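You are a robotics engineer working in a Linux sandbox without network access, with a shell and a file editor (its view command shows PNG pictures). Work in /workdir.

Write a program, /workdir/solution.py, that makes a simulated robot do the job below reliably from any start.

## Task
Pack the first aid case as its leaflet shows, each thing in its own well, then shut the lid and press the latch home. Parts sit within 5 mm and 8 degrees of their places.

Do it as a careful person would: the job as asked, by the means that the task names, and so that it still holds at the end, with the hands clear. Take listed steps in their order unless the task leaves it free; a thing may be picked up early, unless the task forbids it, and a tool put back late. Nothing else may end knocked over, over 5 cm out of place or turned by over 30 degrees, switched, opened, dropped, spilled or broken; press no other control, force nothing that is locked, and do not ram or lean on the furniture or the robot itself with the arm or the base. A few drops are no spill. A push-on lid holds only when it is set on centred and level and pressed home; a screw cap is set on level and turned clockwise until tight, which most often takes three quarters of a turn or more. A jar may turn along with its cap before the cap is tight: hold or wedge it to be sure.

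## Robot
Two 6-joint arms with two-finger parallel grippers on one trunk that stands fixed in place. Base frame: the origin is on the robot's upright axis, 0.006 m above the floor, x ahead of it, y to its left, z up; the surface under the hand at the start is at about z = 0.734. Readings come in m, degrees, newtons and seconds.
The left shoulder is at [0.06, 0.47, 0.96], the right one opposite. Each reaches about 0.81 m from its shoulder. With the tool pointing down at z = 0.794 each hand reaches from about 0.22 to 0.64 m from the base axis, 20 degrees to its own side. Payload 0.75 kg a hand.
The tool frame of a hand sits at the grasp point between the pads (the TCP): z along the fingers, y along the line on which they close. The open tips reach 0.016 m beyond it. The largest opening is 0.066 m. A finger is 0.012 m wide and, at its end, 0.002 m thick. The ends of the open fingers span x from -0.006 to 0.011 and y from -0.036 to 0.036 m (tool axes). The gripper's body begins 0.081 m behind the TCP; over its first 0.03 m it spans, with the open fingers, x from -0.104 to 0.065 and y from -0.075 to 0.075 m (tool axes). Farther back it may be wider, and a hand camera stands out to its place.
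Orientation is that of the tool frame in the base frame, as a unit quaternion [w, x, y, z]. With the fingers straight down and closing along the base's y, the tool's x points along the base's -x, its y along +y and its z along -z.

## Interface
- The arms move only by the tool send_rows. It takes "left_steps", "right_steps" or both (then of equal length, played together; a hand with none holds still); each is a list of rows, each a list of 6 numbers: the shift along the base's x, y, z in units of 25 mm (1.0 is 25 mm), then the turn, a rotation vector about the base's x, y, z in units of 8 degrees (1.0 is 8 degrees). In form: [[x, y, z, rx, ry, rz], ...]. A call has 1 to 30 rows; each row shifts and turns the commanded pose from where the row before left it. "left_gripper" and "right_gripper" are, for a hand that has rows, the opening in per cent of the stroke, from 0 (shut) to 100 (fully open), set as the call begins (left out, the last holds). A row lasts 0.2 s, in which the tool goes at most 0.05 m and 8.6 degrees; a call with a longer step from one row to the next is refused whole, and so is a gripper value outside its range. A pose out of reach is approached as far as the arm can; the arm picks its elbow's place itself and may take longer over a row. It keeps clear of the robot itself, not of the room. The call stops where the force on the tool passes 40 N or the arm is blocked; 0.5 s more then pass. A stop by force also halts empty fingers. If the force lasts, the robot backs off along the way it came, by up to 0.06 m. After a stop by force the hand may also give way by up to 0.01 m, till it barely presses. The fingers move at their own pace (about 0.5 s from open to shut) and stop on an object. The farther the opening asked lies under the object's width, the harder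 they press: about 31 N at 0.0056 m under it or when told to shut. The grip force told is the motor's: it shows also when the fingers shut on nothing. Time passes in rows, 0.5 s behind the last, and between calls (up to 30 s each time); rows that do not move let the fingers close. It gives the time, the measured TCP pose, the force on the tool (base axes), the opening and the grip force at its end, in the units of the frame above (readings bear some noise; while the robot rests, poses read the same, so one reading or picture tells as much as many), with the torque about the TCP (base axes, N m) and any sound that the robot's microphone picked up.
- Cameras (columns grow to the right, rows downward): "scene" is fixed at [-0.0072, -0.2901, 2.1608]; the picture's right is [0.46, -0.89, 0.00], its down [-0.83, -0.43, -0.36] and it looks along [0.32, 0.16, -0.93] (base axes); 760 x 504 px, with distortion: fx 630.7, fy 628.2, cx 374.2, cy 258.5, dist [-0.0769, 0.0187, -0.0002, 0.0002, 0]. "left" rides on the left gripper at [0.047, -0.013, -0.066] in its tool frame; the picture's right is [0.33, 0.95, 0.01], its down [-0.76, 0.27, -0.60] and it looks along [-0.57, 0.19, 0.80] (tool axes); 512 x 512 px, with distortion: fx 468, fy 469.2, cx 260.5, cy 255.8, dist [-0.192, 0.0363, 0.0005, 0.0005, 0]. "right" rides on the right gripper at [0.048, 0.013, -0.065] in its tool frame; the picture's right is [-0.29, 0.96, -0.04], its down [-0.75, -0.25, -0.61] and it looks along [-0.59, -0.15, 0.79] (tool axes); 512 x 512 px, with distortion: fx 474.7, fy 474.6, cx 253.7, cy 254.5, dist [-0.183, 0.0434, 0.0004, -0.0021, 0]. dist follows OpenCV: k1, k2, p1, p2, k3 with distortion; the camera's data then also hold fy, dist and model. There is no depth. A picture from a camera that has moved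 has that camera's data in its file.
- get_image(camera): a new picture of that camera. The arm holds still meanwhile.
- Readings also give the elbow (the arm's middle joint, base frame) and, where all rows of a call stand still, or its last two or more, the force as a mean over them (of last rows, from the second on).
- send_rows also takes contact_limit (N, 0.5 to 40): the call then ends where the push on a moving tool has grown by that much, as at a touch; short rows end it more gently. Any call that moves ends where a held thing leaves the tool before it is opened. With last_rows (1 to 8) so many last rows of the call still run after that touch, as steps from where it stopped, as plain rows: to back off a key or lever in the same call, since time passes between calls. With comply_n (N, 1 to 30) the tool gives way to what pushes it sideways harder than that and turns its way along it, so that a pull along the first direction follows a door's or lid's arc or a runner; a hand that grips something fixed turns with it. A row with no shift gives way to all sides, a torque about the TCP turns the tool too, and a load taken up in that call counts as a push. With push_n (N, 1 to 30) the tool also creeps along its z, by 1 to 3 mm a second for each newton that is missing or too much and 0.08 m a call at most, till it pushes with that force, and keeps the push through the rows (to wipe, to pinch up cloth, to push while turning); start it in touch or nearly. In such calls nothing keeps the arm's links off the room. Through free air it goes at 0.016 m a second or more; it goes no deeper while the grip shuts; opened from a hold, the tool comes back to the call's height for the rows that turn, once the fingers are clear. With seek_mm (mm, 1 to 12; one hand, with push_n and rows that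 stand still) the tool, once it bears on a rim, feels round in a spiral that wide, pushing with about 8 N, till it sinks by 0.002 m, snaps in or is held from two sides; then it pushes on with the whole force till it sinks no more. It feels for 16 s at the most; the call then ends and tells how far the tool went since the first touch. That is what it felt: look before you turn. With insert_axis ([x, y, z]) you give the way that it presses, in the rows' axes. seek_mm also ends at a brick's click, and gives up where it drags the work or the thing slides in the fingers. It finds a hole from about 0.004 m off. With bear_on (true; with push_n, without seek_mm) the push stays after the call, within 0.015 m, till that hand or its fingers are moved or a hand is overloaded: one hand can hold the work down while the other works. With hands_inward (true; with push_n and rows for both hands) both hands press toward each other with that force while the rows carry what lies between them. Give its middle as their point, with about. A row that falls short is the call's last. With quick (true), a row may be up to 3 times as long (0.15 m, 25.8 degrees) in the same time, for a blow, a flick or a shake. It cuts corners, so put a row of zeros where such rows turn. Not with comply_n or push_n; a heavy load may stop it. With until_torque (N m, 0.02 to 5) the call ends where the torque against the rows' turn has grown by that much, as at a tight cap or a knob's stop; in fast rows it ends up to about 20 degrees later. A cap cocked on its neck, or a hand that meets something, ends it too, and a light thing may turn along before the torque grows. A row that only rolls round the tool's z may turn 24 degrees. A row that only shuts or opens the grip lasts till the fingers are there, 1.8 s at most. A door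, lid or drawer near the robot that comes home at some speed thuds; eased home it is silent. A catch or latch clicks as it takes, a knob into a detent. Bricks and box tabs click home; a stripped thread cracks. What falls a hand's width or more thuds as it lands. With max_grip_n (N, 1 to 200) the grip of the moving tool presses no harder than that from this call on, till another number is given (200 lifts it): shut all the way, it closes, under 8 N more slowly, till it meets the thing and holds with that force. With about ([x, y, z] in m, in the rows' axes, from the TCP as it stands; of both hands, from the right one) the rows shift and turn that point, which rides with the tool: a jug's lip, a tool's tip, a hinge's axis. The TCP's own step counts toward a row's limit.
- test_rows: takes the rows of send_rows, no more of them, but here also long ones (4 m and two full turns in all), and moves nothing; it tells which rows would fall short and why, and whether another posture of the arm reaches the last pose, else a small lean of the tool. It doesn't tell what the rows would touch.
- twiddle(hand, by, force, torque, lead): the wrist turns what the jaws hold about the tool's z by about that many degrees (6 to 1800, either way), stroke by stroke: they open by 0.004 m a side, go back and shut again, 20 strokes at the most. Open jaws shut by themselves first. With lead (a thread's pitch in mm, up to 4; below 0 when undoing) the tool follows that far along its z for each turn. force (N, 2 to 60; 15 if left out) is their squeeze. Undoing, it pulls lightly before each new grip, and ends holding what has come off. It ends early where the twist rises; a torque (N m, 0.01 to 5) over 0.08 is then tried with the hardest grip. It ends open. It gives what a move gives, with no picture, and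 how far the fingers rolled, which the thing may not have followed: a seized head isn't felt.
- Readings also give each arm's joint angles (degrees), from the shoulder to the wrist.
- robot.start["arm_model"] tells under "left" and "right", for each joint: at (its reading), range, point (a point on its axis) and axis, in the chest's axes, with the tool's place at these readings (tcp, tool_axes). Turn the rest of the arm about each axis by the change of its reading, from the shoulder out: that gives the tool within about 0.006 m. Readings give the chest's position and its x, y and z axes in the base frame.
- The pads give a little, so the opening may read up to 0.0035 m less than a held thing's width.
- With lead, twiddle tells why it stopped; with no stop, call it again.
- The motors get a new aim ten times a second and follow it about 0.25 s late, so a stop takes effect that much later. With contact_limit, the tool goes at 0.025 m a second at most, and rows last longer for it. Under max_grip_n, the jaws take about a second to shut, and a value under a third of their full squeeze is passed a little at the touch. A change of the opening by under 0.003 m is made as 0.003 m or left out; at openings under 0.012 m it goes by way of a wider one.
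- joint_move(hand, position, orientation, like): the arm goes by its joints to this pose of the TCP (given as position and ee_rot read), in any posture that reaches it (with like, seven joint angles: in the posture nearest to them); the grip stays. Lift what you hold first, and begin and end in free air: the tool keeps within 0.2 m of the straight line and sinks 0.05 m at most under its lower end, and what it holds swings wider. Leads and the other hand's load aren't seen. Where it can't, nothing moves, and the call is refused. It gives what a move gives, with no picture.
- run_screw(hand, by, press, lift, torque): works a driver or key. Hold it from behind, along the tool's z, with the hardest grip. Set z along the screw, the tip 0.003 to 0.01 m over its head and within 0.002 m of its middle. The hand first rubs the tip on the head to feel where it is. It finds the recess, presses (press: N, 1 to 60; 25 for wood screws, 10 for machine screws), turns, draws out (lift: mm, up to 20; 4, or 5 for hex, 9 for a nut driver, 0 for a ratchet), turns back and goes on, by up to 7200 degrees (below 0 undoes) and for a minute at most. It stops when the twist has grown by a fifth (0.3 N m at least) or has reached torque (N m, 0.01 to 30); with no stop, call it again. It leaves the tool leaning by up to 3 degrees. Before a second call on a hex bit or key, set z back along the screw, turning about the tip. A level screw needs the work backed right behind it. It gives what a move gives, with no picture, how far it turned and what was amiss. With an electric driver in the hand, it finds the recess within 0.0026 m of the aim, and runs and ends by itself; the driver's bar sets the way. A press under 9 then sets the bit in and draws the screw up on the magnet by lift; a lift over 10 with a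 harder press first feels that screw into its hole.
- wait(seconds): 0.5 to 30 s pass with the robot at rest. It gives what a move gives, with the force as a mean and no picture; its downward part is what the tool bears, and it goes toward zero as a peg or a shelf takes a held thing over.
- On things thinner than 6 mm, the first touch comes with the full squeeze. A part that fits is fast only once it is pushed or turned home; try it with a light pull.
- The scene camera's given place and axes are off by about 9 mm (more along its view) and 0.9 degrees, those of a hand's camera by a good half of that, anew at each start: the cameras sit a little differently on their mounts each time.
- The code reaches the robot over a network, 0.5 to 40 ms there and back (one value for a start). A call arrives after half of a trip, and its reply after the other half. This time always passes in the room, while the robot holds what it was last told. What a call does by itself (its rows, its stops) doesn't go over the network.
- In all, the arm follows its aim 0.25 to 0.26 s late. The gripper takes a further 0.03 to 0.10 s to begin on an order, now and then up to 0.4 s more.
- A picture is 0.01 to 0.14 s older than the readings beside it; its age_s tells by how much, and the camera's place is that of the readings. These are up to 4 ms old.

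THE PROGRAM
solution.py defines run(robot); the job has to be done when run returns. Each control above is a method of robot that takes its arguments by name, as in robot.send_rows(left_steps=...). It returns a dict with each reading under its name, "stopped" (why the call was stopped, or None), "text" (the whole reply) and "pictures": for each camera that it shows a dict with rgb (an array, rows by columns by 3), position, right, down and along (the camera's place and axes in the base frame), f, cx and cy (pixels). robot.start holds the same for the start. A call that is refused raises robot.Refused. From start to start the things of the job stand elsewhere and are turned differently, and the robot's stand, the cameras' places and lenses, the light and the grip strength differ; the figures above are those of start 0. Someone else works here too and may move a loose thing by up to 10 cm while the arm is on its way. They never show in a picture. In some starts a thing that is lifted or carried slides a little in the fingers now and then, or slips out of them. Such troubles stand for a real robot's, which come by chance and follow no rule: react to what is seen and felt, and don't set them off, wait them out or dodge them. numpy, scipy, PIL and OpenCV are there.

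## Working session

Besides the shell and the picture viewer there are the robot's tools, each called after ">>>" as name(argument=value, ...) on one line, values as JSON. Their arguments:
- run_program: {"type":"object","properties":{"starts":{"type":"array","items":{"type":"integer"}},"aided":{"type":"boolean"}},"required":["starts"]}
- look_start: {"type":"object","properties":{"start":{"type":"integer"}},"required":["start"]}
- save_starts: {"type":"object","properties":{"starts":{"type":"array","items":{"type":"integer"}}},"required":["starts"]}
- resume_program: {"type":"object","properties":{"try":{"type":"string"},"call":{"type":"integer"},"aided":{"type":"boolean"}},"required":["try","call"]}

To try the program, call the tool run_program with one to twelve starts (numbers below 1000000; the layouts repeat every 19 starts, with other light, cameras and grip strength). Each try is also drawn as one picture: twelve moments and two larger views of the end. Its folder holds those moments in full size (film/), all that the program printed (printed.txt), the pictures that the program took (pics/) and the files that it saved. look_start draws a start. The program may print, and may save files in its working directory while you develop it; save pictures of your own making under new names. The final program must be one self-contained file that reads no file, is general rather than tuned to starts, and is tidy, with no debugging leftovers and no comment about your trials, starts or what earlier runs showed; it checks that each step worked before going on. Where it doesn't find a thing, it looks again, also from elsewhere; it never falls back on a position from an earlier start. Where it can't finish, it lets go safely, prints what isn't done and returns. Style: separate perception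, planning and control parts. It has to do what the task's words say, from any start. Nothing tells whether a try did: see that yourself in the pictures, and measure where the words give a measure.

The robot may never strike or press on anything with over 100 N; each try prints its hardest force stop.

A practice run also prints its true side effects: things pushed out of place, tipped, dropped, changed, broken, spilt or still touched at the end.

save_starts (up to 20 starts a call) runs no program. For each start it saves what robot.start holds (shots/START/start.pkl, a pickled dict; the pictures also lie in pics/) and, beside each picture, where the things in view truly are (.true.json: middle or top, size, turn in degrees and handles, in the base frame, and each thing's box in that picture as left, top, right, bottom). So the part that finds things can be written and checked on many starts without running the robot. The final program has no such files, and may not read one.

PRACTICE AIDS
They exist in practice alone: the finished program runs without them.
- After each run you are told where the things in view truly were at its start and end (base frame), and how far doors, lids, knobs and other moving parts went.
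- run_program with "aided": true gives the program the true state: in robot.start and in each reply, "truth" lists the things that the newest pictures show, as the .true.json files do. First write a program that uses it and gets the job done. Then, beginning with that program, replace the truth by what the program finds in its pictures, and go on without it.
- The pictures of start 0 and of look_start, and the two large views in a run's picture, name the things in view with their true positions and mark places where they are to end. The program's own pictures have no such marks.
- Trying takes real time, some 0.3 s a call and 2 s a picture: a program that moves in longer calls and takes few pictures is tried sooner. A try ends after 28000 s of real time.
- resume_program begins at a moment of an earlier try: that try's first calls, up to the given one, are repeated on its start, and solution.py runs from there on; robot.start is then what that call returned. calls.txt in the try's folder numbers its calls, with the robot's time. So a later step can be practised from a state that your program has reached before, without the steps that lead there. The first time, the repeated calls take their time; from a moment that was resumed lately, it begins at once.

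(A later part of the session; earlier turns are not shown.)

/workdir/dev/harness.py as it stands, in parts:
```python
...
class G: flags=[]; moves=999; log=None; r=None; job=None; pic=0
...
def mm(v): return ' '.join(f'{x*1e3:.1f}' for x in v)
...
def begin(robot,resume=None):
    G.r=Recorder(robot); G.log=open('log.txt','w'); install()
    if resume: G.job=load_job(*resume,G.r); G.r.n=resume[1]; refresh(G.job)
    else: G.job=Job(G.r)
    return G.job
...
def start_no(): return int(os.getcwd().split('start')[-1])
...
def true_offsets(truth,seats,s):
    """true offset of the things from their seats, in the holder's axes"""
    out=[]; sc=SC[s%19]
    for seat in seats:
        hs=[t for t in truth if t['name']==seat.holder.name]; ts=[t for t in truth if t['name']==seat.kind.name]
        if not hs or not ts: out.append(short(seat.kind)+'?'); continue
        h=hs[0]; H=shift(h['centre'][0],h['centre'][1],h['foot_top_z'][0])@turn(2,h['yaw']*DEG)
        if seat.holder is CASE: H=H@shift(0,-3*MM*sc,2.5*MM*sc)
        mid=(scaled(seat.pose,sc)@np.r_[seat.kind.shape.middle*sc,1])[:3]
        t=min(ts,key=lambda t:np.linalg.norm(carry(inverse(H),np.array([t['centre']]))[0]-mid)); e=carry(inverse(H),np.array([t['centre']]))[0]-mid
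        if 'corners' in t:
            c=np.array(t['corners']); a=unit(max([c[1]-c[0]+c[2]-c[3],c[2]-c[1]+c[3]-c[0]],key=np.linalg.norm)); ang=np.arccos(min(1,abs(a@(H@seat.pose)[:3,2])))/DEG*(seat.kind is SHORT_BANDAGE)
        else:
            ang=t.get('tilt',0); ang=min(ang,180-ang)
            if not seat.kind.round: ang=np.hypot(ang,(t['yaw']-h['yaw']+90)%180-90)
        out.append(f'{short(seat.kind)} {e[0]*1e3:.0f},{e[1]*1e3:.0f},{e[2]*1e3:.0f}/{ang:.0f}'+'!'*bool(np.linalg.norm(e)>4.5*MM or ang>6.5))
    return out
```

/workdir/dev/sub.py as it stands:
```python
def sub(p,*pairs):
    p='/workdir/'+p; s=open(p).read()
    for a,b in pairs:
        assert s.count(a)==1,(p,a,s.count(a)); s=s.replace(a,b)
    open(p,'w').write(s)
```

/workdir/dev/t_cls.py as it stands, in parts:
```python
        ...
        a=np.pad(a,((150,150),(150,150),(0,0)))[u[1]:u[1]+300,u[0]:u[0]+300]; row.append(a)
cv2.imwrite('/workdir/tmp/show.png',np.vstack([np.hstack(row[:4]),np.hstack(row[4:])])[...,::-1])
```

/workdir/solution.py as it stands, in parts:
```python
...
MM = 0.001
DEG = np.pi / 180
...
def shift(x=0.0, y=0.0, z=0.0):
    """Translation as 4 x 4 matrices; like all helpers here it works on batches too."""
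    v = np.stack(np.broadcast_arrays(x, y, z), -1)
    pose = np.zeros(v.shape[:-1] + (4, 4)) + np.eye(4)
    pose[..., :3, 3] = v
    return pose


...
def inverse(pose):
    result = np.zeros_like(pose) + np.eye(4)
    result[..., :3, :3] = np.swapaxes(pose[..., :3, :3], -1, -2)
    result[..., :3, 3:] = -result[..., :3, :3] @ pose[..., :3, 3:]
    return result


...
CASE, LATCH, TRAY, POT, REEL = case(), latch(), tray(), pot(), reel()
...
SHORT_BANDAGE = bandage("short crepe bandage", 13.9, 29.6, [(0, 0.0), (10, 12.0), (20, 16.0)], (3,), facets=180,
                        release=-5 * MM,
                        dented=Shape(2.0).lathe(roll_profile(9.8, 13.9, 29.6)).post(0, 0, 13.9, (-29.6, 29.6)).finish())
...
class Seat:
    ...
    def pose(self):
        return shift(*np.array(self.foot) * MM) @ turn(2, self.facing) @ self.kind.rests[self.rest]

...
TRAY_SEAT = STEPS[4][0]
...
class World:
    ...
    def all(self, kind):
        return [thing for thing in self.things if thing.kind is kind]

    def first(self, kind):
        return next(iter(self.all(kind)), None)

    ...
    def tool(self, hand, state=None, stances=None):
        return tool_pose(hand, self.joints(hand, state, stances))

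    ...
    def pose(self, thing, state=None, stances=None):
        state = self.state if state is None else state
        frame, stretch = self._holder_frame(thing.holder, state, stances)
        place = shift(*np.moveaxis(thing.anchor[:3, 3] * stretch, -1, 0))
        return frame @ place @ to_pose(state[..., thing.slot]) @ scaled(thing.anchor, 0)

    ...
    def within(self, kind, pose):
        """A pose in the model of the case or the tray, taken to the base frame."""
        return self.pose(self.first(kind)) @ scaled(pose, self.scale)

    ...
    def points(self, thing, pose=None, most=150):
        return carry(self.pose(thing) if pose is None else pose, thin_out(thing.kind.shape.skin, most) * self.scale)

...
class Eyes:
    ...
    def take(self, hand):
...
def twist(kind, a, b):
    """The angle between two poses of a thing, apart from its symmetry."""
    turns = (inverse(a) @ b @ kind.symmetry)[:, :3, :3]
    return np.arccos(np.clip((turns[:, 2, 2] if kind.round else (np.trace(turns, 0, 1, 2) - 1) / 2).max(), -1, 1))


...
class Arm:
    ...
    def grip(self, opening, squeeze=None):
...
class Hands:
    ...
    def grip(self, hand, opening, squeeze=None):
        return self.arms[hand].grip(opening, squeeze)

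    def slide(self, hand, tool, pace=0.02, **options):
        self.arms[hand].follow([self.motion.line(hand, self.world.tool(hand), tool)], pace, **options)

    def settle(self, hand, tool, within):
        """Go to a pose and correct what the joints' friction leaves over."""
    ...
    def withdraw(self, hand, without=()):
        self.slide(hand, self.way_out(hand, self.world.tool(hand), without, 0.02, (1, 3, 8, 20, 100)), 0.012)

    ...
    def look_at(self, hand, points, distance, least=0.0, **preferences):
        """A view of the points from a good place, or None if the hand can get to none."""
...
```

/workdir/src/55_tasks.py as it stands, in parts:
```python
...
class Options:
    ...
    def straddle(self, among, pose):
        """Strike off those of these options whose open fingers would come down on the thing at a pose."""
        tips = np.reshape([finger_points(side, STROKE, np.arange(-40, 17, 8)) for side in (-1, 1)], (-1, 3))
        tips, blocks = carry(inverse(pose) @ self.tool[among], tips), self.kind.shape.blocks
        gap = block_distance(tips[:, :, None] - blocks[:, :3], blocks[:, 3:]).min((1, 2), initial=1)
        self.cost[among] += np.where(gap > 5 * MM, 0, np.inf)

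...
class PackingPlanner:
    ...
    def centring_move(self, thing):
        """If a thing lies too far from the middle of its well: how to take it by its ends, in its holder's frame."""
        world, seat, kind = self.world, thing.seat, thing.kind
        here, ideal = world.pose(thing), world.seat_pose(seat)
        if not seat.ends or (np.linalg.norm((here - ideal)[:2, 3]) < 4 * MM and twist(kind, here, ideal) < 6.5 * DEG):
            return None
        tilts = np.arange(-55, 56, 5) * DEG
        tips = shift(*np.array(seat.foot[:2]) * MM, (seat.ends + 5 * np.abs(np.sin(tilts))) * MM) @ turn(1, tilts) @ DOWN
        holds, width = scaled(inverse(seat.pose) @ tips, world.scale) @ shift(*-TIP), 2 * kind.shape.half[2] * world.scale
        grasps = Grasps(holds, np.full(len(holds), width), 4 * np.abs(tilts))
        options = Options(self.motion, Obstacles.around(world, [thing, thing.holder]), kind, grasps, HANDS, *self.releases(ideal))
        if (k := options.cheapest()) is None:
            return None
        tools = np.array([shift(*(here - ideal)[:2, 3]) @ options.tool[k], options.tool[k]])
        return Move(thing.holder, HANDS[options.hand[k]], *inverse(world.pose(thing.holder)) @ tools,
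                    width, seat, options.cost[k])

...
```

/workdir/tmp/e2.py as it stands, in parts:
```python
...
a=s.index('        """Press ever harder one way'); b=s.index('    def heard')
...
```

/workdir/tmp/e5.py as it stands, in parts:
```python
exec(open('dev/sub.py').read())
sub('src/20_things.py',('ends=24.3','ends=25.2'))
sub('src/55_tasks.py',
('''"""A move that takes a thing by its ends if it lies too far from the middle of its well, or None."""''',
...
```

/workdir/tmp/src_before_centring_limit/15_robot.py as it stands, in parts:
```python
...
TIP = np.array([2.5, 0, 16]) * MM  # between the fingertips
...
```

```bash
cd /workdir && grep -h "DONE tray . seat" runs/048_*/log.txt | cut -c1-100; sed -n 95,160p src/35_world.py; sed -n 1,89p dev/harness.py | cut -c1-260; cat dev/stubs.sh dev/stub.sh
```

```text
[526] DONE tray r seat c1 [-0.8 -0.9 0.2 / 0.2] ''
[543] DONE tray r seat c2 [-1.4 0.2 0.2 / 0.1] ''
[467] DONE tray r seat c2 [-0.6 -1.2 -0.3 / 0.3] ''
[531] DONE tray r seat c1 [-1.0 -0.3 0.2 / 0.3] ''
[518] DONE tray r seat c1 [-1.0 -1.1 0.2 / 0.3] ''
[564] DONE tray r seat c1 [-0.2 -0.3 0.1 / 0.5] ''

    def looks(self, kind):
        return kind.dented if kind.dented and kind in self.gripped else kind.shape

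    def zero(self, hand):
        return self.state[ZERO[hand]]

    def joints(self, hand, state=None, stances=None):
        state, stance = self.state if state is None else state, (stances or self.stances)[hand]
        return stance.q + state[..., ZERO[hand]] - stance.sense * state[..., PLAY[hand]] + state[..., DRIFT[hand]]

    def tool(self, hand, state=None, stances=None):
        return tool_pose(hand, self.joints(hand, state, stances))

    def mount(self, hand, state=None):
        return self.mounts[hand] @ to_pose((self.state if state is None else state)[..., MOUNT[hand]])

    def camera(self, view, state=None):
        return self.tool(view.hand, state, view.stances) @ self.mount(view.hand, state)

    def pose(self, thing, state=None, stances=None):
        state = self.state if state is None else state
        frame, stretch = self._holder_frame(thing.holder, state, stances)
        place = shift(*np.moveaxis(thing.anchor[:3, 3] * stretch, -1, 0))
        return frame @ place @ to_pose(state[..., thing.slot]) @ scaled(thing.anchor, 0)

    def _holder_frame(self, holder, state, stances):
        """The holder's pose, and how an offset from it grows with the size of the things."""
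        growth = state[..., SCALE, None] - 1
        if holder is None:
            return shift(z=state[..., HEIGHT]), 1 + growth * Z
        if holder in HANDS:
            return self.tool(holder, state, stances), 1 + 0 * growth
        return self.pose(holder, state, stances), 1 + growth

    def within(self, kind, pose):
        """A pose in the model of the case or the tray, taken to the base frame."""
        return self.pose(self.first(kind)) @ scaled(pose, self.scale)

    def holder_pose(self, seat):
        """The pose of the seat's holder, once that is packed itself."""
        if seat.holder is TRAY and not self.filled(TRAY_SEAT):
            return self.within(CASE, TRAY_SEAT.pose)
        return self.pose(self.first(seat.holder))

    def seat_pose(self, seat):
        return self.holder_pose(seat) @ scaled(seat.pose, self.scale)

    def filled(self, seat):
        return any(thing.seat is seat for thing in self.things)

    def loose(self):
        return [thing for thing in self.things if thing.kind is not CASE and not thing.seat]

    def contents(self, holder):
        direct = [thing for thing in self.things if thing.holder is holder]
        return direct + [inner for thing in direct for inner in self.contents(thing)]

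    def load(self, hand):
        return next((thing for thing in self.things if thing.holder == hand), None)

    def in_hand(self, thing):
        return inverse(self.tool(thing.holder)) @ self.pose(thing)

    def points(self, thing, pose=None, most=150):
        return carry(self.pose(thing) if pose is None else pose, thin_out(thing.kind.shape.skin, most) * self.scale)
import io,traceback
from collections import Counter
class Pk(pickle.Pickler):
    def persistent_id(s,o):
        if isinstance(o,Kind): return ('k',o.name)
        if isinstance(o,Seat): return ('s',SEATS.index(o))
        if isinstance(o,type) and globals().get(o.__name__) is o: return ('c',o.__name__)
        if isinstance(o,Recorder): return ('r',0)
        if isinstance(o,type) and o.__name__=='Refused': return ('c','Setback')
class Up(pickle.Unpickler):
    def persistent_load(s,p): return {'k':{**KINDS,'latch':LATCH},'s':SEATS,'c':globals(),'r':[getattr(s,'robot',None)]}[p[0]][p[1]]
def dumps(o): f=io.BytesIO(); Pk(f).dump(o); return f.getvalue()
def loads(b,robot=None): u=Up(io.BytesIO(b)); u.robot=robot; return u.load()
def snap(w):
    L=w.lenses; w.lenses=None; b=dumps(w); w.lenses=L; return b
class G: flags=[]; moves=999; log=None; r=None; job=None; pic=0
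def log(*a):
    if G.log: print(f'[{G.r.n}]',*a,file=G.log,flush=True)
def mm(v): return ' '.join(f'{x*1e3:.1f}' for x in v)
def dg(v): return ' '.join(f'{x/DEG:.1f}' for x in v)
def st6(T): s=to_step(T); return f'({mm(s[:3])} | {dg(s[3:])})'
def short(k): return {'small':k.name[6:10],'first':'case','lift ':'tray','plast':'reel','red b':'pot'}.get(k.name[:5],k.name[:5].strip())
def hook(cls,name):
    def deco(f):
        old=getattr(cls,name); setattr(cls,name,lambda s,*a,**k:f(old,s,*a,**k))
    return deco
def install():
    @hook(Eyes,'take')
    def _(old,s,hand):
        v=old(s,hand); G.r.note('view',dict(n=G.r.n,world=snap(s.world),gain=v.picture.gain.copy(),tag=sys._getframe(2).f_code.co_name)); log('PIC',hand[0],*[f.name for f in traceback.extract_stack()[:-2] if ('70_' in f.filename or '80_' in f.filename) and f.n
    @hook(Eyes,'examine')
    def _(old,s,v,t,*a):
        m=old(s,v,t,*a)
        if m and sys._getframe(2).f_code.co_name not in('_try','suppose','mark') and sys._getframe(3).f_code.co_name!='suppose' and (t.holder or t.kind is CASE or m.score<.3 or m.surprise>4 or t is getattr(G,'thing',0)): log(f'   {short(t.kind)} sc {m.score:.2
        return m
    @hook(Eyes,'suppose')
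    def _(old,s,V,t,p,sp):
        r=old(s,V,t,p,sp); log(f'   suppose {len(V)} {r[0]:.2f}',mm((r[1]-p)[:3,3]),dg([twist(t.kind,r[1],p)])); return r
    @hook(Arm,'follow')
    def _(old,s,legs,*a,**k):
        q0=s.world.stances[s.hand].q; T0=s.world.tool(s.hand)
        try: old(s,legs,*a,**k)
        finally:
            T=tool_pose(s.hand,legs[-1][-1]); W=s.world.tool(s.hand); who=sys._getframe(3).f_code.co_name
            if sys._getframe(2).f_code.co_name=='bear': who='bear'+'CLICK'*s.heard('click')
            if who not in('look_at','park'): log(' move',s.hand[0],who,'by',mm(T[:3,3]-T0[:3,3]),'miss',mm(W[:3,3]-T[:3,3]),'|',dg(to_step(W@inverse(T))[3:]),'F',np.round(s.reply[s.hand+'_force']),'w',s.reply[s.hand+'_width'],s.reply['stopped'] or '',s.reply.g
            G.r.note('follow',dict(h=s.hand,who=who,q0=q0,goal=legs[-1][-1],got=s.world.joints(s.hand),lead=s.lead))
    @hook(Arm,'grip')
    def _(old,s,o,*a,**k):
        r=old(s,o,*a,**k); log(f' grip {s.hand[0]} {o*1e3:.1f} -> {r*1e3:.1f}',s.reply[s.hand+'_gripper_force'],s.reply.get('sound') or ''); return r
    @hook(Packer,'inspect_load')
    def _(old,s,h,*a):
        t=s.world.load(h); b=s.world.in_hand(t); r=old(s,h,*a); log(' load shift',st6(shift(*-PAD)@s.world.in_hand(t)@inverse(b)@shift(*PAD))); return r
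    @hook(Packer,'witness')
    def _(old,s,h,seat,*a):
        w=s.world; t=w.load(h); f=lambda:inverse(w.holder_pose(seat))@w.pose(t); b=f(); r=old(s,h,seat,*a); log(' witness shift',mm(f()[:3,3]-b[:3,3]),'|',dg(to_step(f()@inverse(b))[3:])); return r
    @hook(Packer,'let_go')
    def _(old,s,m,seat):
        w=s.world
        if seat: H=inverse(w.holder_pose(seat)); log(' release at',mm((H@w.pose(m.thing)-H@w.seat_pose(seat))[:3,3]),dg([twist(m.thing.kind,w.pose(m.thing),w.seat_pose(seat))]),'tilt',dg([np.arccos(-w.tool(m.hand)[2,2])]))
        return old(s,m,seat)
    def carry(old,s,m0,*a):
        import copy; m=copy.copy(m0); m.thing=a[0] if a else m.thing
        G.moves-=1
        if G.moves<0: raise StopIteration
        w=s.world; checkpoint(); G.thing=m.thing; txt=f'{short(m.thing.kind)} {m.hand[0]} {"seat" if isinstance(m.goal,Seat) else "spot"} c{m.cost:.0f}'; log('MOVE',txt,'grip',st6(m.grip),'cpu',round(time.process_time())); n=G.r.n
        try: old(s,m0,*a)
        finally:
            if isinstance(m.goal,Seat) and m.thing in w.things: H=inverse(w.holder_pose(m.goal)); txt+=' ['+mm((H@w.pose(m.thing)-H@w.seat_pose(m.goal))[:3,3])+' / '+dg([twist(m.thing.kind,w.pose(m.thing),w.seat_pose(m.goal))])+']'
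            if isinstance(m.goal,Seat) and G.r.truth: t=true_offsets(G.r.truth,[m.goal],start_no())[0]; txt+=' TRUE '+t; G.flags+=[t]*('!' in t)
            log('DONE',txt,repr(sys.exc_info()[1] or ''))
    hook(Packer,'carry_out')(carry); hook(Packer,'centre')(carry)
def checkpoint():
    os.makedirs('ck',exist_ok=True); import zlib; open(f'ck/{G.r.n}.pkl','wb').write(zlib.compress(dumps(G.job),1))
def load_job(d,n,robot=None):
    import zlib; return loads(zlib.decompress(open(f'/workdir/runs/{d}/ck/{n}.pkl','rb').read()),robot)
def begin(robot,resume=None):
    G.r=Recorder(robot); G.log=open('log.txt','w'); install()
    if resume: G.job=load_job(*resume,G.r); G.r.n=resume[1]; refresh(G.job)
    else: G.job=Job(G.r)
    return G.job
World.ghosts=[]; World.gripped=set()
def views_of(d,want=None):
    """(call number, world before the view was used, view, reply)"""
    for n,kw,o in records(d):
        if n=='get_image': last=o; h=kw['camera']
        elif n=='note' and kw=='view' and (want is None or o['n'] in want):
            w=loads(o['world']); p=Picture(last['pictures'][h]); p.hide_fingers(w.mount(h),w.stances[h].opening); p.gain=o['gain']; v=View(h,p,w.stances,classify(p)); v.tag=o['tag']; yield o['n'],w,v,last
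            if want is not None and o['n']>=max(want): return
#!/bin/bash
# stubs.sh DIR:CALL ...
L=""; for a in "$@"; do L="$L('${a%:*}',${a#*:}),"; done
cat > /workdir/solution.py <<E
exec(open('/workdir/dev/lib.py').read())
def run(robot): dev_run(robot,[$L],${PAT:-12},${MOVES:-999})
E
#!/bin/bash
# stub.sh [DIR CALL [MOVES]]
cat > /workdir/solution.py <<E
exec(open('/workdir/dev/lib.py').read())
def run(robot): dev_run(robot,$([ -n "$1" ] && echo "('$1',$2)" || echo None),${PAT:-12},${3:-999})
E
```

```bash
cd /workdir && cat > dev/lastpics.py <<'E'
# lastpics.py DIR from to  (indices into the sorted pictures) -> tmp/show.png
import sys,glob,cv2,numpy as np,os
ims=[]; a=sys.argv[1:]; size=int(os.environ.get('S',250)); cols=int(os.environ.get('C',6))
for d,i,j in zip(a[::3],a[1::3],a[2::3]):
    fs=sorted([f for f in glob.glob(f'runs/{d}/pics/*.png') if 'scene' not in f],key=lambda f:int(os.path.basename(f).split('_')[0]))
    for k in list(range(len(fs)))[int(i):int(j) or None]:
        im=cv2.resize(cv2.imread(fs[k]),(size,size),interpolation=cv2.INTER_AREA); cv2.putText(im,f'{d[-4:]} #{k} '+os.path.basename(fs[k])[:-4],(3,12),0,.4,(0,0,255)); ims.append(im)
ims+=[0*ims[0]]*(-len(ims)%cols)
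cv2.imwrite('tmp/show.png',np.vstack([np.hstack(ims[i:i+cols]) for i in range(0,len(ims),cols)]))
E
ls runs/053_start3807/pics | wc -l; ls runs/053_start3807/pics | tail -8; S=200 C=8 python3 dev/lastpics.py 053_start3807 -24 0 053_start3802 -24 0
```

```text
392
728_left.json
728_left.png
732_right.json
732_right.png
744_left.json
744_left.png
761_left.json
761_left.png
```

View /workdir/tmp/show.png

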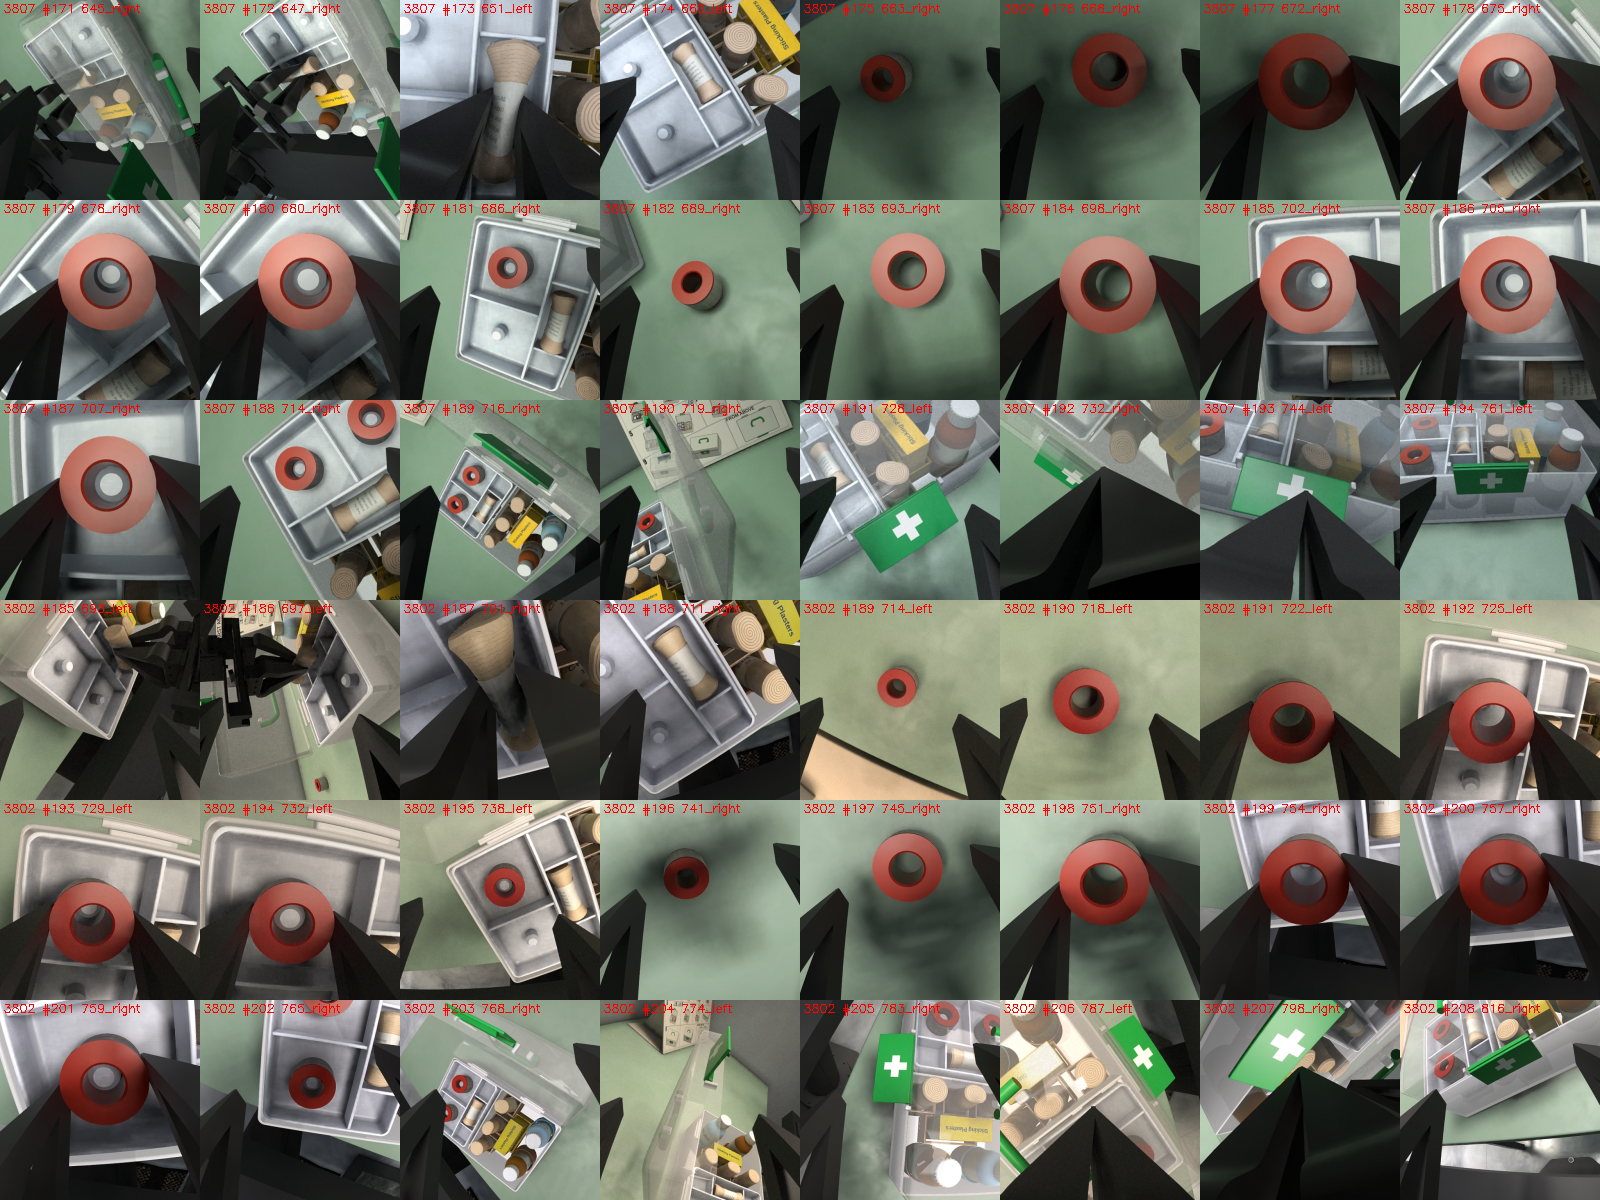

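```bash
cd /workdir && grep -n "def finger_points" -B8 -A10 src/15_robot.py; ls runs/048_start1011/ck/561.pkl runs/048_start1012/ck/578.pkl runs/048_start1015/ck/503.pkl runs/048_start1016/ck/571.pkl
python3 - <<'E'
exec(open('dev/sub.py').read())
sub('src/55_tasks.py',
("""        if not seat.ends or (np.linalg.norm((here - ideal)[:2, 3]) < 4 * MM and twist(kind, here, ideal) < 6.5 * DEG):
            return None
""","""        places = (ideal, world.within(CASE, TRAY_SEAT.pose @ seat.pose)) if seat.ends else ()  # the tray has play too
        if all(np.linalg.norm((here - place)[:2, 3]) < 3.2 * MM and twist(kind, here, place) < 6 * DEG for place in places):
            return None
"""))
sub('dev/harness.py',("{e[0]*1e3:.0f},{e[1]*1e3:.0f},{e[2]*1e3:.0f}/{ang:.0f}","{e[0]*1e3:.1f},{e[1]*1e3:.1f},{e[2]*1e3:.1f}/{ang:.1f}"))
E
cat > dev/t_centre.py <<'E'
exec(open('/workdir/dev/lib.py').read())
CK={1011:561,1012:578,1015:503,1016:571}
def run(robot):
    s=start_no(); job=begin(robot,(f'048_start{s}',CK[s])); w,hands,P=job.world,job.hands,job.packer
    t=w.first(SHORT_BANDAGE); seat=t.seat; m=job.planner.centring_move(t)
    if not m: print('no move'); return
    h=m.hand
    def tr(tag): P.eyes.take(h); print(tag,G.r.n,*true_offsets(G.r.truth,[seat],s),'tip',mm((inverse(w.pose(t.holder))@w.tool(h)@shift(*TIP))[:3,3]/w.scale-[.0393,0,0]),'w',mm([w.stances[h].opening-m.width]))
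    P.straddle(m,.6*MM); tr('before')
    held=lambda:w.pose(t.holder)@m.held; grip=lambda:w.pose(t.holder)@m.grip
    exec(open('/workdir/tmp/variant.py').read())
    hands.withdraw(h); hands.look_at(h,w.points(t),.19); tr('after'); print(*true_offsets(G.r.truth,[TRAY_SEAT],s))
E
cat > tmp/variant.py <<'E'
ax=w.pose(t.holder)[:3,0]; over=shift(*ax*((grip()-held())[:3,3]@ax))@held()
hands.grip(h,m.width+1*MM); hands.settle(h,over,.6*MM); tr('closed')
hands.slide(h,shift(z=-6*MM)@over,.004,learning=0.); tr('down')
hands.grip(h,m.width-3*MM); hands.slide(h,shift(z=-5*MM)@held(),.004,learning=0.); tr('shifted')
hands.grip(h,m.width+2*MM); hands.slide(h,shift(z=10*MM)@held(),.006,learning=0.)
E
echo "exec(open('/workdir/dev/t_centre.py').read())" > solution.py; echo "_run=run
def run(robot): _run(robot)" >> solution.py
```

```text
66-
67-
68-def push_torques(hand, q, force):
69-    """What the joints must give for the fingertips to push with a force."""
70-    frames = link_frames(hand, q)
71-    return (np.cross(carry(frames[5], TIP[None]) - frames[:, :3, 3], force) * frames[range(6), :3, AXES]).sum(1)
72-
73-
74:def finger_points(side, opening, heights):
75-    """Points (height, 5, 3) along the four long edges and the back of a finger."""
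76-    half, inner, outer = (np.interp(heights, FINGER[:, 0], FINGER[:, k]) * MM for k in (1, 2, 3))
77-    rows = [np.c_[PAD[0] + k * half, side * (opening / 2 + face), np.asarray(heights) * MM]
78-            for k, face in ((-1, inner), (1, inner), (-1, outer), (0, outer), (1, outer))]
79-    return np.stack(rows, 1)
80-
81-
82-def hand_shape(opening, scale):
83-    """The gripper as the cameras see it, in the units of things of that scale."""
84-    shape, heights = Shape(), np.r_[-72, -52:17:4]
runs/048_start1011/ck/561.pkl
runs/048_start1012/ck/578.pkl
runs/048_start1015/ck/503.pkl
runs/048_start1016/ck/571.pkl
```

>>> resume_program(try="048_start1011", call=561, aided=true)

```text
start 1011: the program ran to its end; ended at 1365 s after 26 calls; force stops 0; side effects: none; picture: runs/054_start1011/film.png
truly, at the start (base frame, m): first aid case middle [0.541, 0.026, 0.791], turned 31.0 degrees; white dressing carton middle [0.384, -0.484, 0.762], turned -38.0 degrees; purple lozenge carton middle [0.574, -0.18, 0.769], turned 24.0 degrees; yellow plaster carton middle [0.701, 0.265, 0.782], turned 159.0 degrees; small saline bottle middle [0.324, -0.093, 0.802], turned -4.0 degrees; small antiseptic bottle middle [0.362, 0.365, 0.802], turned -36.0 degrees; red balm pot middle [0.351, 0.011, 0.766], turned -167.0 degrees; long crepe bandage middle [0.436, 0.247, 0.759]; long crepe bandage middle [0.558, 0.361, 0.759]; long crepe bandage middle [0.299, 0.143, 0.759]; lift out tray middle [0.365, -0.288, 0.758], turned -2.0 degrees; short crepe bandage middle [0.552, -0.308, 0.757]; plaster tape reel middle [0.507, -0.503, 0.758], turned -165.0 degrees; plaster tape reel middle [0.481, 0.398, 0.758], turned 123.0 degrees; green latch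 middle [0.463, 0.156, 1.006], turned to 70.0 degrees (shut 0.0, open 80.0); case lid middle [0.47, 0.144, 0.91], turned to 110.0 degrees (shut 0.0, open 110.0)
truly, at the end (base frame, m): first aid case middle [0.391, 0.036, 0.791], turned 5.0 degrees; white dressing carton middle [0.302, 0.025, 0.767], turned -174.0 degrees; purple lozenge carton middle [0.352, 0.06, 0.774], turned 4.0 degrees; yellow plaster carton middle [0.447, 0.037, 0.788], turned -175.0 degrees; small antiseptic bottle middle [0.495, 0.006, 0.807], turned 88.0 degrees; long crepe bandage middle [0.412, -0.015, 0.798]; long crepe bandage middle [0.404, 0.084, 0.798]; long crepe bandage middle [0.408, 0.034, 0.797]; lift out tray middle [0.325, 0.027, 0.821], turned 5.0 degrees; short crepe bandage middle [0.36, 0.03, 0.822]; plaster tape reel middle [0.507, -0.503, 0.758], turned -165.0 degrees; plaster tape reel middle [0.481, 0.398, 0.758], turned 123.0 degrees; case lid middle [0.378, 0.173, 0.91], turned to 110.0 degrees (shut 0.0, open 110.0); green case handle middle [0.379, 0.179, 0.882], turned to 0.1 degrees (shut 0.0, open 90.0); green latch middle [0.377, 0.187, 1.006], turned to 70.0 degrees (shut 0.0, open 80.0)
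truly, parts that move: green latch turns from 0 (shut) to 80 (open) degrees: 70 at the start, 70 to 70 on the way, 70 at the end; case lid turns from 0 (shut) to 110 (open) degrees: 110 at the start, 110 to 110 on the way, 110 at the end; green case handle turns from 0 (shut) to 90 (open) degrees: 0 at the start, 0 to 0.1 on the way, 0.1 at the end
before 571 short -1.3,-2.2,-0.3/2.5 tip -2.1 -1.8 25.0 w 8.3
closed 575 short -2.2,-1.1,-0.3/1.9 tip -1.6 0.1 24.8 w 2.3
down 577 short -4.1,-0.6,-0.3/1.3 tip -2.0 0.6 17.4 w -1.0
shifted 580 short -2.1,-0.1,-0.3/0.2 tip 0.1 1.0 19.1 w -2.5
after 587 short -3.1,-0.1,-1.3/1.1 tip -11.7 -8.0 121.8 w 8.4
tray 0.8,-0.3,0.2/0.0
```

>>> resume_program(try="048_start1012", call=578, aided=true)

```text
start 1012: the program ran to its end; ended at 1412 s after 27 calls; force stops 0; side effects: none; picture: runs/055_start1012/film.png
truly, at the start (base frame, m): first aid case middle [0.523, -0.054, 0.791], turned -49.0 degrees; white dressing carton middle [0.396, -0.459, 0.762], turned -29.0 degrees; purple lozenge carton middle [0.321, -0.151, 0.768], turned 38.0 degrees; yellow plaster carton middle [0.448, 0.415, 0.782], turned -80.0 degrees; small saline bottle middle [0.485, 0.227, 0.802], turned -166.0 degrees; small antiseptic bottle middle [0.322, -0.02, 0.802], turned -94.0 degrees; red balm pot middle [0.54, -0.362, 0.766], turned -119.0 degrees; long crepe bandage middle [0.572, 0.285, 0.758]; long crepe bandage middle [0.32, 0.139, 0.758]; long crepe bandage middle [0.444, 0.16, 0.758]; lift out tray middle [0.376, -0.291, 0.758], turned -99.0 degrees; short crepe bandage middle [0.345, 0.285, 0.756]; plaster tape reel middle [0.534, -0.284, 0.757], turned 63.0 degrees; plaster tape reel middle [0.515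, -0.56, 0.757], turned -106.0 degrees; green latch middle [0.639, 0.047, 1.009], turned to 70.0 degrees (shut 0.0, open 80.0); case lid middle [0.628, 0.038, 0.911], turned to 110.0 degrees (shut 0.0, open 110.0)
truly, at the end (base frame, m): first aid case middle [0.444, -0.039, 0.791], turned -61.0 degrees; white dressing carton middle [0.397, 0.04, 0.767], turned -61.0 degrees; yellow plaster carton middle [0.468, -0.089, 0.787], turned 119.0 degrees; small saline bottle middle [0.526, -0.112, 0.807], turned 93.0 degrees; small antiseptic bottle middle [0.456, -0.15, 0.807], turned -2.0 degrees; long crepe bandage middle [0.405, -0.079, 0.797]; long crepe bandage middle [0.449, -0.056, 0.798]; long crepe bandage middle [0.494, -0.031, 0.797]; lift out tray middle [0.41, 0.021, 0.821], turned -61.0 degrees; short crepe bandage middle [0.428, -0.01, 0.823]; plaster tape reel middle [0.534, -0.284, 0.757], turned 63.0 degrees; plaster tape reel middle [0.515, -0.56, 0.757], turned -106.0 degrees; case lid middle [0.567, 0.028, 0.911], turned to 110.0 degrees (shut 0.0, open 110.0); green case handle middle [0.572, 0.029, 0.883], turned to 0.1 degrees (shut 0.0, open 90.0); green latch middle [0.579, 0.035, 1.009], turned to 70.0 degrees (shut 0.0, open 80.0)
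truly, parts that move: green latch turns from 0 (shut) to 80 (open) degrees: 70 at the start, 70 to 70 on the way, 70 at the end; case lid turns from 0 (shut) to 110 (open) degrees: 110 at the start, 110 to 110 on the way, 110 at the end; green case handle turns from 0 (shut) to 90 (open) degrees: 0 at the start, 0 to 0.1 on the way, 0.1 at the end
before 587 short -2.1,0.2,-0.5/4.7 tip -2.2 0.9 26.8 w 7.5
closed 593 short -3.0,0.7,-0.5/4.1 tip -3.1 0.5 27.9 w 1.5
down 595 short -2.6,-0.6,-0.5/2.4 tip -2.7 0.7 20.5 w 0.8
shifted 598 short -2.6,2.2,-0.5/2.8 tip -0.3 1.1 24.1 w -2.5
after 605 short -3.0,0.7,-0.5/2.5 tip -7.4 -6.9 90.9 w 7.5
tray -0.5,2.3,-0.0/0.0
```

>>> resume_program(try="048_start1015", call=503, aided=true)

```text
start 1015: the program ran to its end; ended at 1256 s after 26 calls; force stops 0; side effects: none; picture: runs/056_start1015/film.png
truly, at the start (base frame, m): first aid case middle [0.524, 0.003, 0.788], turned -30.0 degrees; white dressing carton middle [0.44, -0.376, 0.759], turned -61.0 degrees; purple lozenge carton middle [0.565, -0.389, 0.766], turned 99.0 degrees; yellow plaster carton middle [0.342, 0.222, 0.779], turned -1.0 degrees; small saline bottle middle [0.574, 0.33, 0.798], turned -157.0 degrees; small antiseptic bottle middle [0.419, 0.555, 0.798], turned 23.0 degrees; red balm pot middle [0.67, 0.206, 0.764], turned -114.0 degrees; long crepe bandage middle [0.478, 0.252, 0.756]; long crepe bandage middle [0.276, 0.437, 0.756]; long crepe bandage middle [0.401, 0.339, 0.756]; lift out tray middle [0.411, -0.217, 0.756], turned -62.0 degrees; short crepe bandage middle [0.54, -0.272, 0.754]; plaster tape reel middle [0.309, -0.148, 0.755], turned 52.0 degrees; plaster tape reel middle [0.573, 0.231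, 0.755], turned 13.0 degrees; green latch middle [0.597, 0.129, 0.995], turned to 70.0 degrees (shut 0.0, open 80.0); case lid middle [0.59, 0.117, 0.901], turned to 110.0 degrees (shut 0.0, open 110.0)
truly, at the end (base frame, m): first aid case middle [0.446, 0.003, 0.788], turned -19.0 degrees; white dressing carton middle [0.365, 0.028, 0.764], turned 161.0 degrees; yellow plaster carton middle [0.495, -0.017, 0.784], turned 161.0 degrees; red balm pot middle [0.402, -0.019, 0.769], turned -142.0 degrees; long crepe bandage middle [0.444, -0.05, 0.793]; long crepe bandage middle [0.458, -0.004, 0.793]; long crepe bandage middle [0.476, 0.041, 0.793]; lift out tray middle [0.383, 0.022, 0.816], turned -19.0 degrees; short crepe bandage middle [0.416, 0.009, 0.818]; plaster tape reel middle [0.573, 0.231, 0.755], turned 13.0 degrees; case lid middle [0.49, 0.128, 0.901], turned to 110.0 degrees (shut 0.0, open 110.0); green case handle middle [0.493, 0.133, 0.875], turned to 0.1 degrees (shut 0.0, open 90.0); green latch middle [0.494, 0.141, 0.995], turned to 70.0 degrees (shut 0.0, open 80.0)
truly, parts that move: green latch turns from 0 (shut) to 80 (open) degrees: 70 at the start, 70 to 70 on the way, 70 at the end; case lid turns from 0 (shut) to 110 (open) degrees: 110 at the start, 110 to 110 on the way, 110 at the end; green case handle turns from 0 (shut) to 90 (open) degrees: 0 at the start, 0 to 0.1 on the way, 0.1 at the end
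before 513 short -0.5,-4.4,0.3/2.7 tip -0.6 -3.9 25.5 w 10.6
closed 517 short -0.8,-3.4,0.3/3.2 tip -0.2 -0.5 25.2 w 0.7
down 519 short -1.1,-2.5,-0.7/1.6 tip -0.4 0.4 21.0 w 0.7
shifted 522 short -0.5,-1.2,-0.7/2.4 tip 0.3 0.1 20.6 w -3.3
after 529 short -1.5,-1.5,0.3/1.8 tip -2.7 -25.7 109.9 w 10.6
tray -0.8,0.3,-0.1/0.0
```

>>> resume_program(try="048_start1016", call=571, aided=true)

```text
start 1016: the program ran to its end; ended at 1481 s after 27 calls; force stops 0; side effects: fa tray is still touched; picture: runs/057_start1016/film.png
truly, at the start (base frame, m): first aid case middle [0.383, -0.036, 0.788], turned -84.0 degrees; white dressing carton middle [0.445, -0.48, 0.76], turned -93.0 degrees; purple lozenge carton middle [0.532, 0.147, 0.766], turned -60.0 degrees; yellow plaster carton middle [0.45, 0.154, 0.779], turned 7.0 degrees; small saline bottle middle [0.357, 0.341, 0.799], turned 20.0 degrees; small antiseptic bottle middle [0.309, 0.277, 0.799], turned -44.0 degrees; red balm pot middle [0.6, -0.239, 0.764], turned -158.0 degrees; long crepe bandage middle [0.54, 0.38, 0.756]; long crepe bandage middle [0.447, 0.335, 0.756]; long crepe bandage middle [0.646, 0.238, 0.756]; lift out tray middle [0.383, -0.276, 0.756], turned -82.0 degrees; short crepe bandage middle [0.624, -0.053, 0.754]; plaster tape reel middle [0.359, 0.166, 0.755], turned 178.0 degrees; plaster tape reel middle [0.567, -0.475, 0.755], turned 95.0 degrees; green latch middle [0.531, -0.02, 1.0], turned to 70.0 degrees (shut 0.0, open 80.0); case lid middle [0.518, -0.021, 0.905], turned to 110.0 degrees (shut 0.0, open 110.0)
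truly, at the end (base frame, m): first aid case middle [0.335, -0.016, 0.788], turned -81.0 degrees; yellow plaster carton middle [0.342, -0.071, 0.785], turned 99.0 degrees; small saline bottle middle [0.384, -0.108, 0.804], turned 110.0 degrees; small antiseptic bottle middle [0.311, -0.119, 0.804], turned 142.0 degrees; long crepe bandage middle [0.384, -0.025, 0.794]; long crepe bandage middle [0.287, -0.038, 0.794]; lift out tray middle [0.347, 0.022, 0.922], turned -154.0 degrees; short crepe bandage middle [0.312, 0.004, 0.905]; plaster tape reel middle [0.404, 0.275, 0.755], turned 67.0 degrees; plaster tape reel middle [0.567, -0.475, 0.755], turned 95.0 degrees; case lid middle [0.469, 0.005, 0.905], turned to 110.0 degrees (shut 0.0, open 110.0); green case handle middle [0.475, 0.004, 0.877], turned to 0.1 degrees (shut 0.0, open 90.0); green latch middle [0.483, 0.007, 1.0], turned to 70.0 degrees (shut 0.0, open 80.0)
truly, parts that move: green latch turns from 0 (shut) to 80 (open) degrees: 70 at the start, 70 to 70 on the way, 70 at the end; case lid turns from 0 (shut) to 110 (open) degrees: 110 at the start, 110 to 110 on the way, 110 at the end; green case handle turns from 0 (shut) to 90 (open) degrees: 0 at the start, 0 to 0.1 on the way, 0.1 at the end
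before 583 short -1.8,2.4,1.0/9.7! tip -1.9 3.7 25.5 w 9.2
closed 586 short -0.8,2.3,1.0/7.4! tip -1.6 0.1 24.6 w 1.2
down 588 short -1.8,2.4,-0.0/8.8! tip -1.3 -0.6 20.2 w 1.0
shifted 591 short -2.1,0.5,-0.0/9.1! tip -0.3 0.0 20.0 w -2.0
after 598 short 1.7,0.8,9.0/5.0! tip 5.1 -14.6 110.9 w 1.8
tray 30.6,20.7,104.4/77.5!
```

```bash
cd /workdir; S=330 C=4 python3 dev/lastpics.py 057_start1016 -7 0; grep -n "^FINGER" -A3 src/15_robot.py; grep -n "^PAD\|^TIP\|PAD, TIP" src/*.py; grep -n "\.release\b\|\.soft\b\|\.dented\|\.looks(\|\.gripped\|\.squeeze" src/*.py | cut -c1-190; sed -n 1,64p src/55_tasks.py
```

```text
15:FINGER = np.array([(-72, 20, 6, 28), (-52, 20, 6, 28), (-45, 29, 5, 28), (-35, 23, 4, 25),
16-                   (-20, 17, 3, 18), (0, 10, 1, 8), (16, 5, 0, 2)])
17-PALM = (Shape().block((-21, 21), (-75, 75), (-97, -72)).block((-31, 31), (-75, 75), (-104, -90))
18-        .block((-32, 32), (-36, 36), (-215, -97)).block((-106, -25), (-22, 22), (-135, -96))
src/15_robot.py:11:PAD = np.array([2.5, 0, 6]) * MM  # the middle of the pads in the tool frame
src/15_robot.py:12:TIP = np.array([2.5, 0, 16]) * MM  # between the fingertips
src/35_world.py:79:        self.gripped = set()  # the kinds of things that have been in the jaws
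src/35_world.py:97:        return kind.dented if kind.dented and kind in self.gripped else kind.shape
src/35_world.py:255:        return fit_pose(view.picture, self.looks(thing.kind), believed, spread,
src/35_world.py:277:    if thing.kind.soft and thing.holder in HANDS:
src/40_find.py:115:        shape, picture = self.world.looks(thing.kind), view.picture
src/40_find.py:136:        if thing.kind.soft and match.colour > 0.75:  # a dent takes some of its edges away
src/40_find.py:146:        if mark > (0.2 if thing.holder in HANDS or thing.kind.soft else 0.28) and match.surprise < 7:
src/55_tasks.py:140:        return self.world.holder_pose(goal) @ scaled(poses, self.world.scale), costs, np.full(len(costs), goal.kind.release)
src/55_tasks.py:194:        for rests, enough in ((thing.kind.rests[:1], 12), (thing.kind.rests, HOPELESS))[:2 - thing.kind.soft]:
src/55_tasks.py:293:                body = Body(world, "left", width + seat.kind.release, limbs=False)
src/60_control.py:29:        self.gripped = None  # the width at which the jaws shut
src/60_control.py:133:        self.gripped = STROKE if squeeze else None
src/60_control.py:135:        self.gripped = self.world.stances[self.hand].opening if squeeze else None
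src/60_control.py:139:        return self.gripped is not None and self.world.stances[self.hand].opening > max(self.gripped - 10 * MM, MM)
src/70_job.py:283:        if not max(move.width - (27 if kind.soft else 20) * MM, MM) < width < move.width + 8 * MM:
src/70_job.py:290:        hands.grip(hand, move.width - 5 * MM, thing.kind.squeeze)
src/70_job.py:299:        self.seize(move, thing.kind.squeeze)
src/70_job.py:301:        world.put(thing, world.tool(hand) @ to_pose(slip) @ inverse(move.held), IN_GRIP * (1 + thing.kind.soft), hand)
src/70_job.py:302:        world.gripped.add(thing.kind)
src/70_job.py:307:        self.seize(move, 15.0 if move.width > WEDGED else CASE.squeeze)  # a hard grip aslant would tip it
src/70_job.py:320:        suspect = not thing.kind.soft and self.eyes.has_moved(view, thing, CANTED)
src/70_job.py:344:        world.loosen(thing, thing.kind.soft * doubt(1, 1, 1, 2, 2, 1))
src/70_job.py:345:        for _ in range(1 + 2 * thing.kind.soft):
src/70_job.py:428:        obstacles, openings = Obstacles.around(world), move.width + thing.kind.release + np.array([11, 7, 3, 0]) * MM
src/70_job.py:490:        if hands.arms[hand].gripped is not None:
PICK_PLAY = 12 * MM  # how much wider than a thing the jaws open around it
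CASE_SPAN = 0.13  # from the case's middle to where it bears on the table
WEDGED = 5 * MM  # a wall that keeps the jaws farther apart than this stands aslant between them
SET_DOWN, SKEWED, SLIDE, HOPELESS = 4.0, 7.0, 7.0, 30.0  # costs, against about 1 for an easy hold


@dataclass
class Move:
    """One pick and place."""
    thing: Thing
    hand: str
    grip: np.ndarray  # the tool's pose in the thing's frame
    held: np.ndarray  # the same once the jaws have squared the thing up
    width: float
    goal: object  # a seat, or a pose on the table
    cost: float
    nudged: tuple = ()  # neighbours that the fingers may push aside


def risk(cost):
    """One hard move is worse than several fairly easy ones."""
    return cost + cost ** 2 / 12


def tool_choices(kind, grasps, poses):
    """Pose number, grasp number, tool pose and awkwardness of every hold that points downward."""
    frames = poses[:, None] @ kind.symmetry
    rise, cant = (frames[..., 2, :3] @ grasps.poses[:, :3, axis].T for axis in (2, 1))
    index = pose, twin, grasp = np.nonzero((rise < -0.15) & (np.abs(cant) < kind.cant))
    return pose, grasp, frames[pose, twin] @ grasps.poses[grasp], 10 * cant[index] ** 2 + 1 + rise[index]


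class Options:
    """All ways for the hands to hold a thing at some poses; clearances are checked on demand."""

    def __init__(self, motion, obstacles, kind, grasps, hands, poses, costs, plays):
        self.motion, self.obstacles, self.kind, self.poses = motion, obstacles, kind, poses
        pose, grasp, tool, cost = tool_choices(kind, grasps, poses)
        parts = []
        for hand in hands:
            wrist = tool[:, :3, 3] - WRIST * tool[:, :3, 2]
            k = np.flatnonzero(np.linalg.norm(wrist - SHOULDER[hand], axis=1) < 0.605)
            q, raised = solve_joints(hand, tool[k]), solve_joints(hand, shift(z=0.045) @ tool[k])
            glance = np.arccos(-tool[k, 2, :3] @ motion.world.mount(hand)[:3, 2])
            total = (np.maximum(motion.strain(hand, q), motion.strain(hand, raised)) + 0.8 * glance ** 2
                     + cost[k] + costs[pose[k]] + grasps.costs[grasp[k]] / 2)
            good = np.isfinite(total) & (np.abs(raised - q).max(1) < 40 * DEG)
            parts.append((k[good], np.full(good.sum(), HANDS.index(hand)), q[good], total[good]))
        k, self.hand, self.q, self.cost = (np.concatenate(column) for column in zip(*parts))
        self.pose, self.tool, self.width = pose[k], tool[k], grasps.widths[grasp[k]]
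        self.hold, self.holds = 2 * grasp[k] + self.hand, 2 * len(grasps.poses)
        self.opening = np.minimum(self.width + plays[self.pose], STROKE)
        self.checked = np.zeros(len(k), bool)

    def check(self, ranking, count=300):
        """Add the cost of clearance to the best-ranked options that lack it."""
        waiting = np.flatnonzero(~self.checked & np.isfinite(ranking))
        picks = waiting[np.argsort(ranking[waiting])[:count + self.checked.sum() // 4]]
        for hand, opening in set(zip(self.hand[picks], self.opening[picks])):
            part = picks[(self.hand[picks] == hand) & (self.opening[picks] == opening)]
            body = Body(self.motion.world, HANDS[hand], opening)
            self.cost[part] += tightness(self.obstacles.clearance(body, self.q[part]))
        self.checked[picks] = True
```

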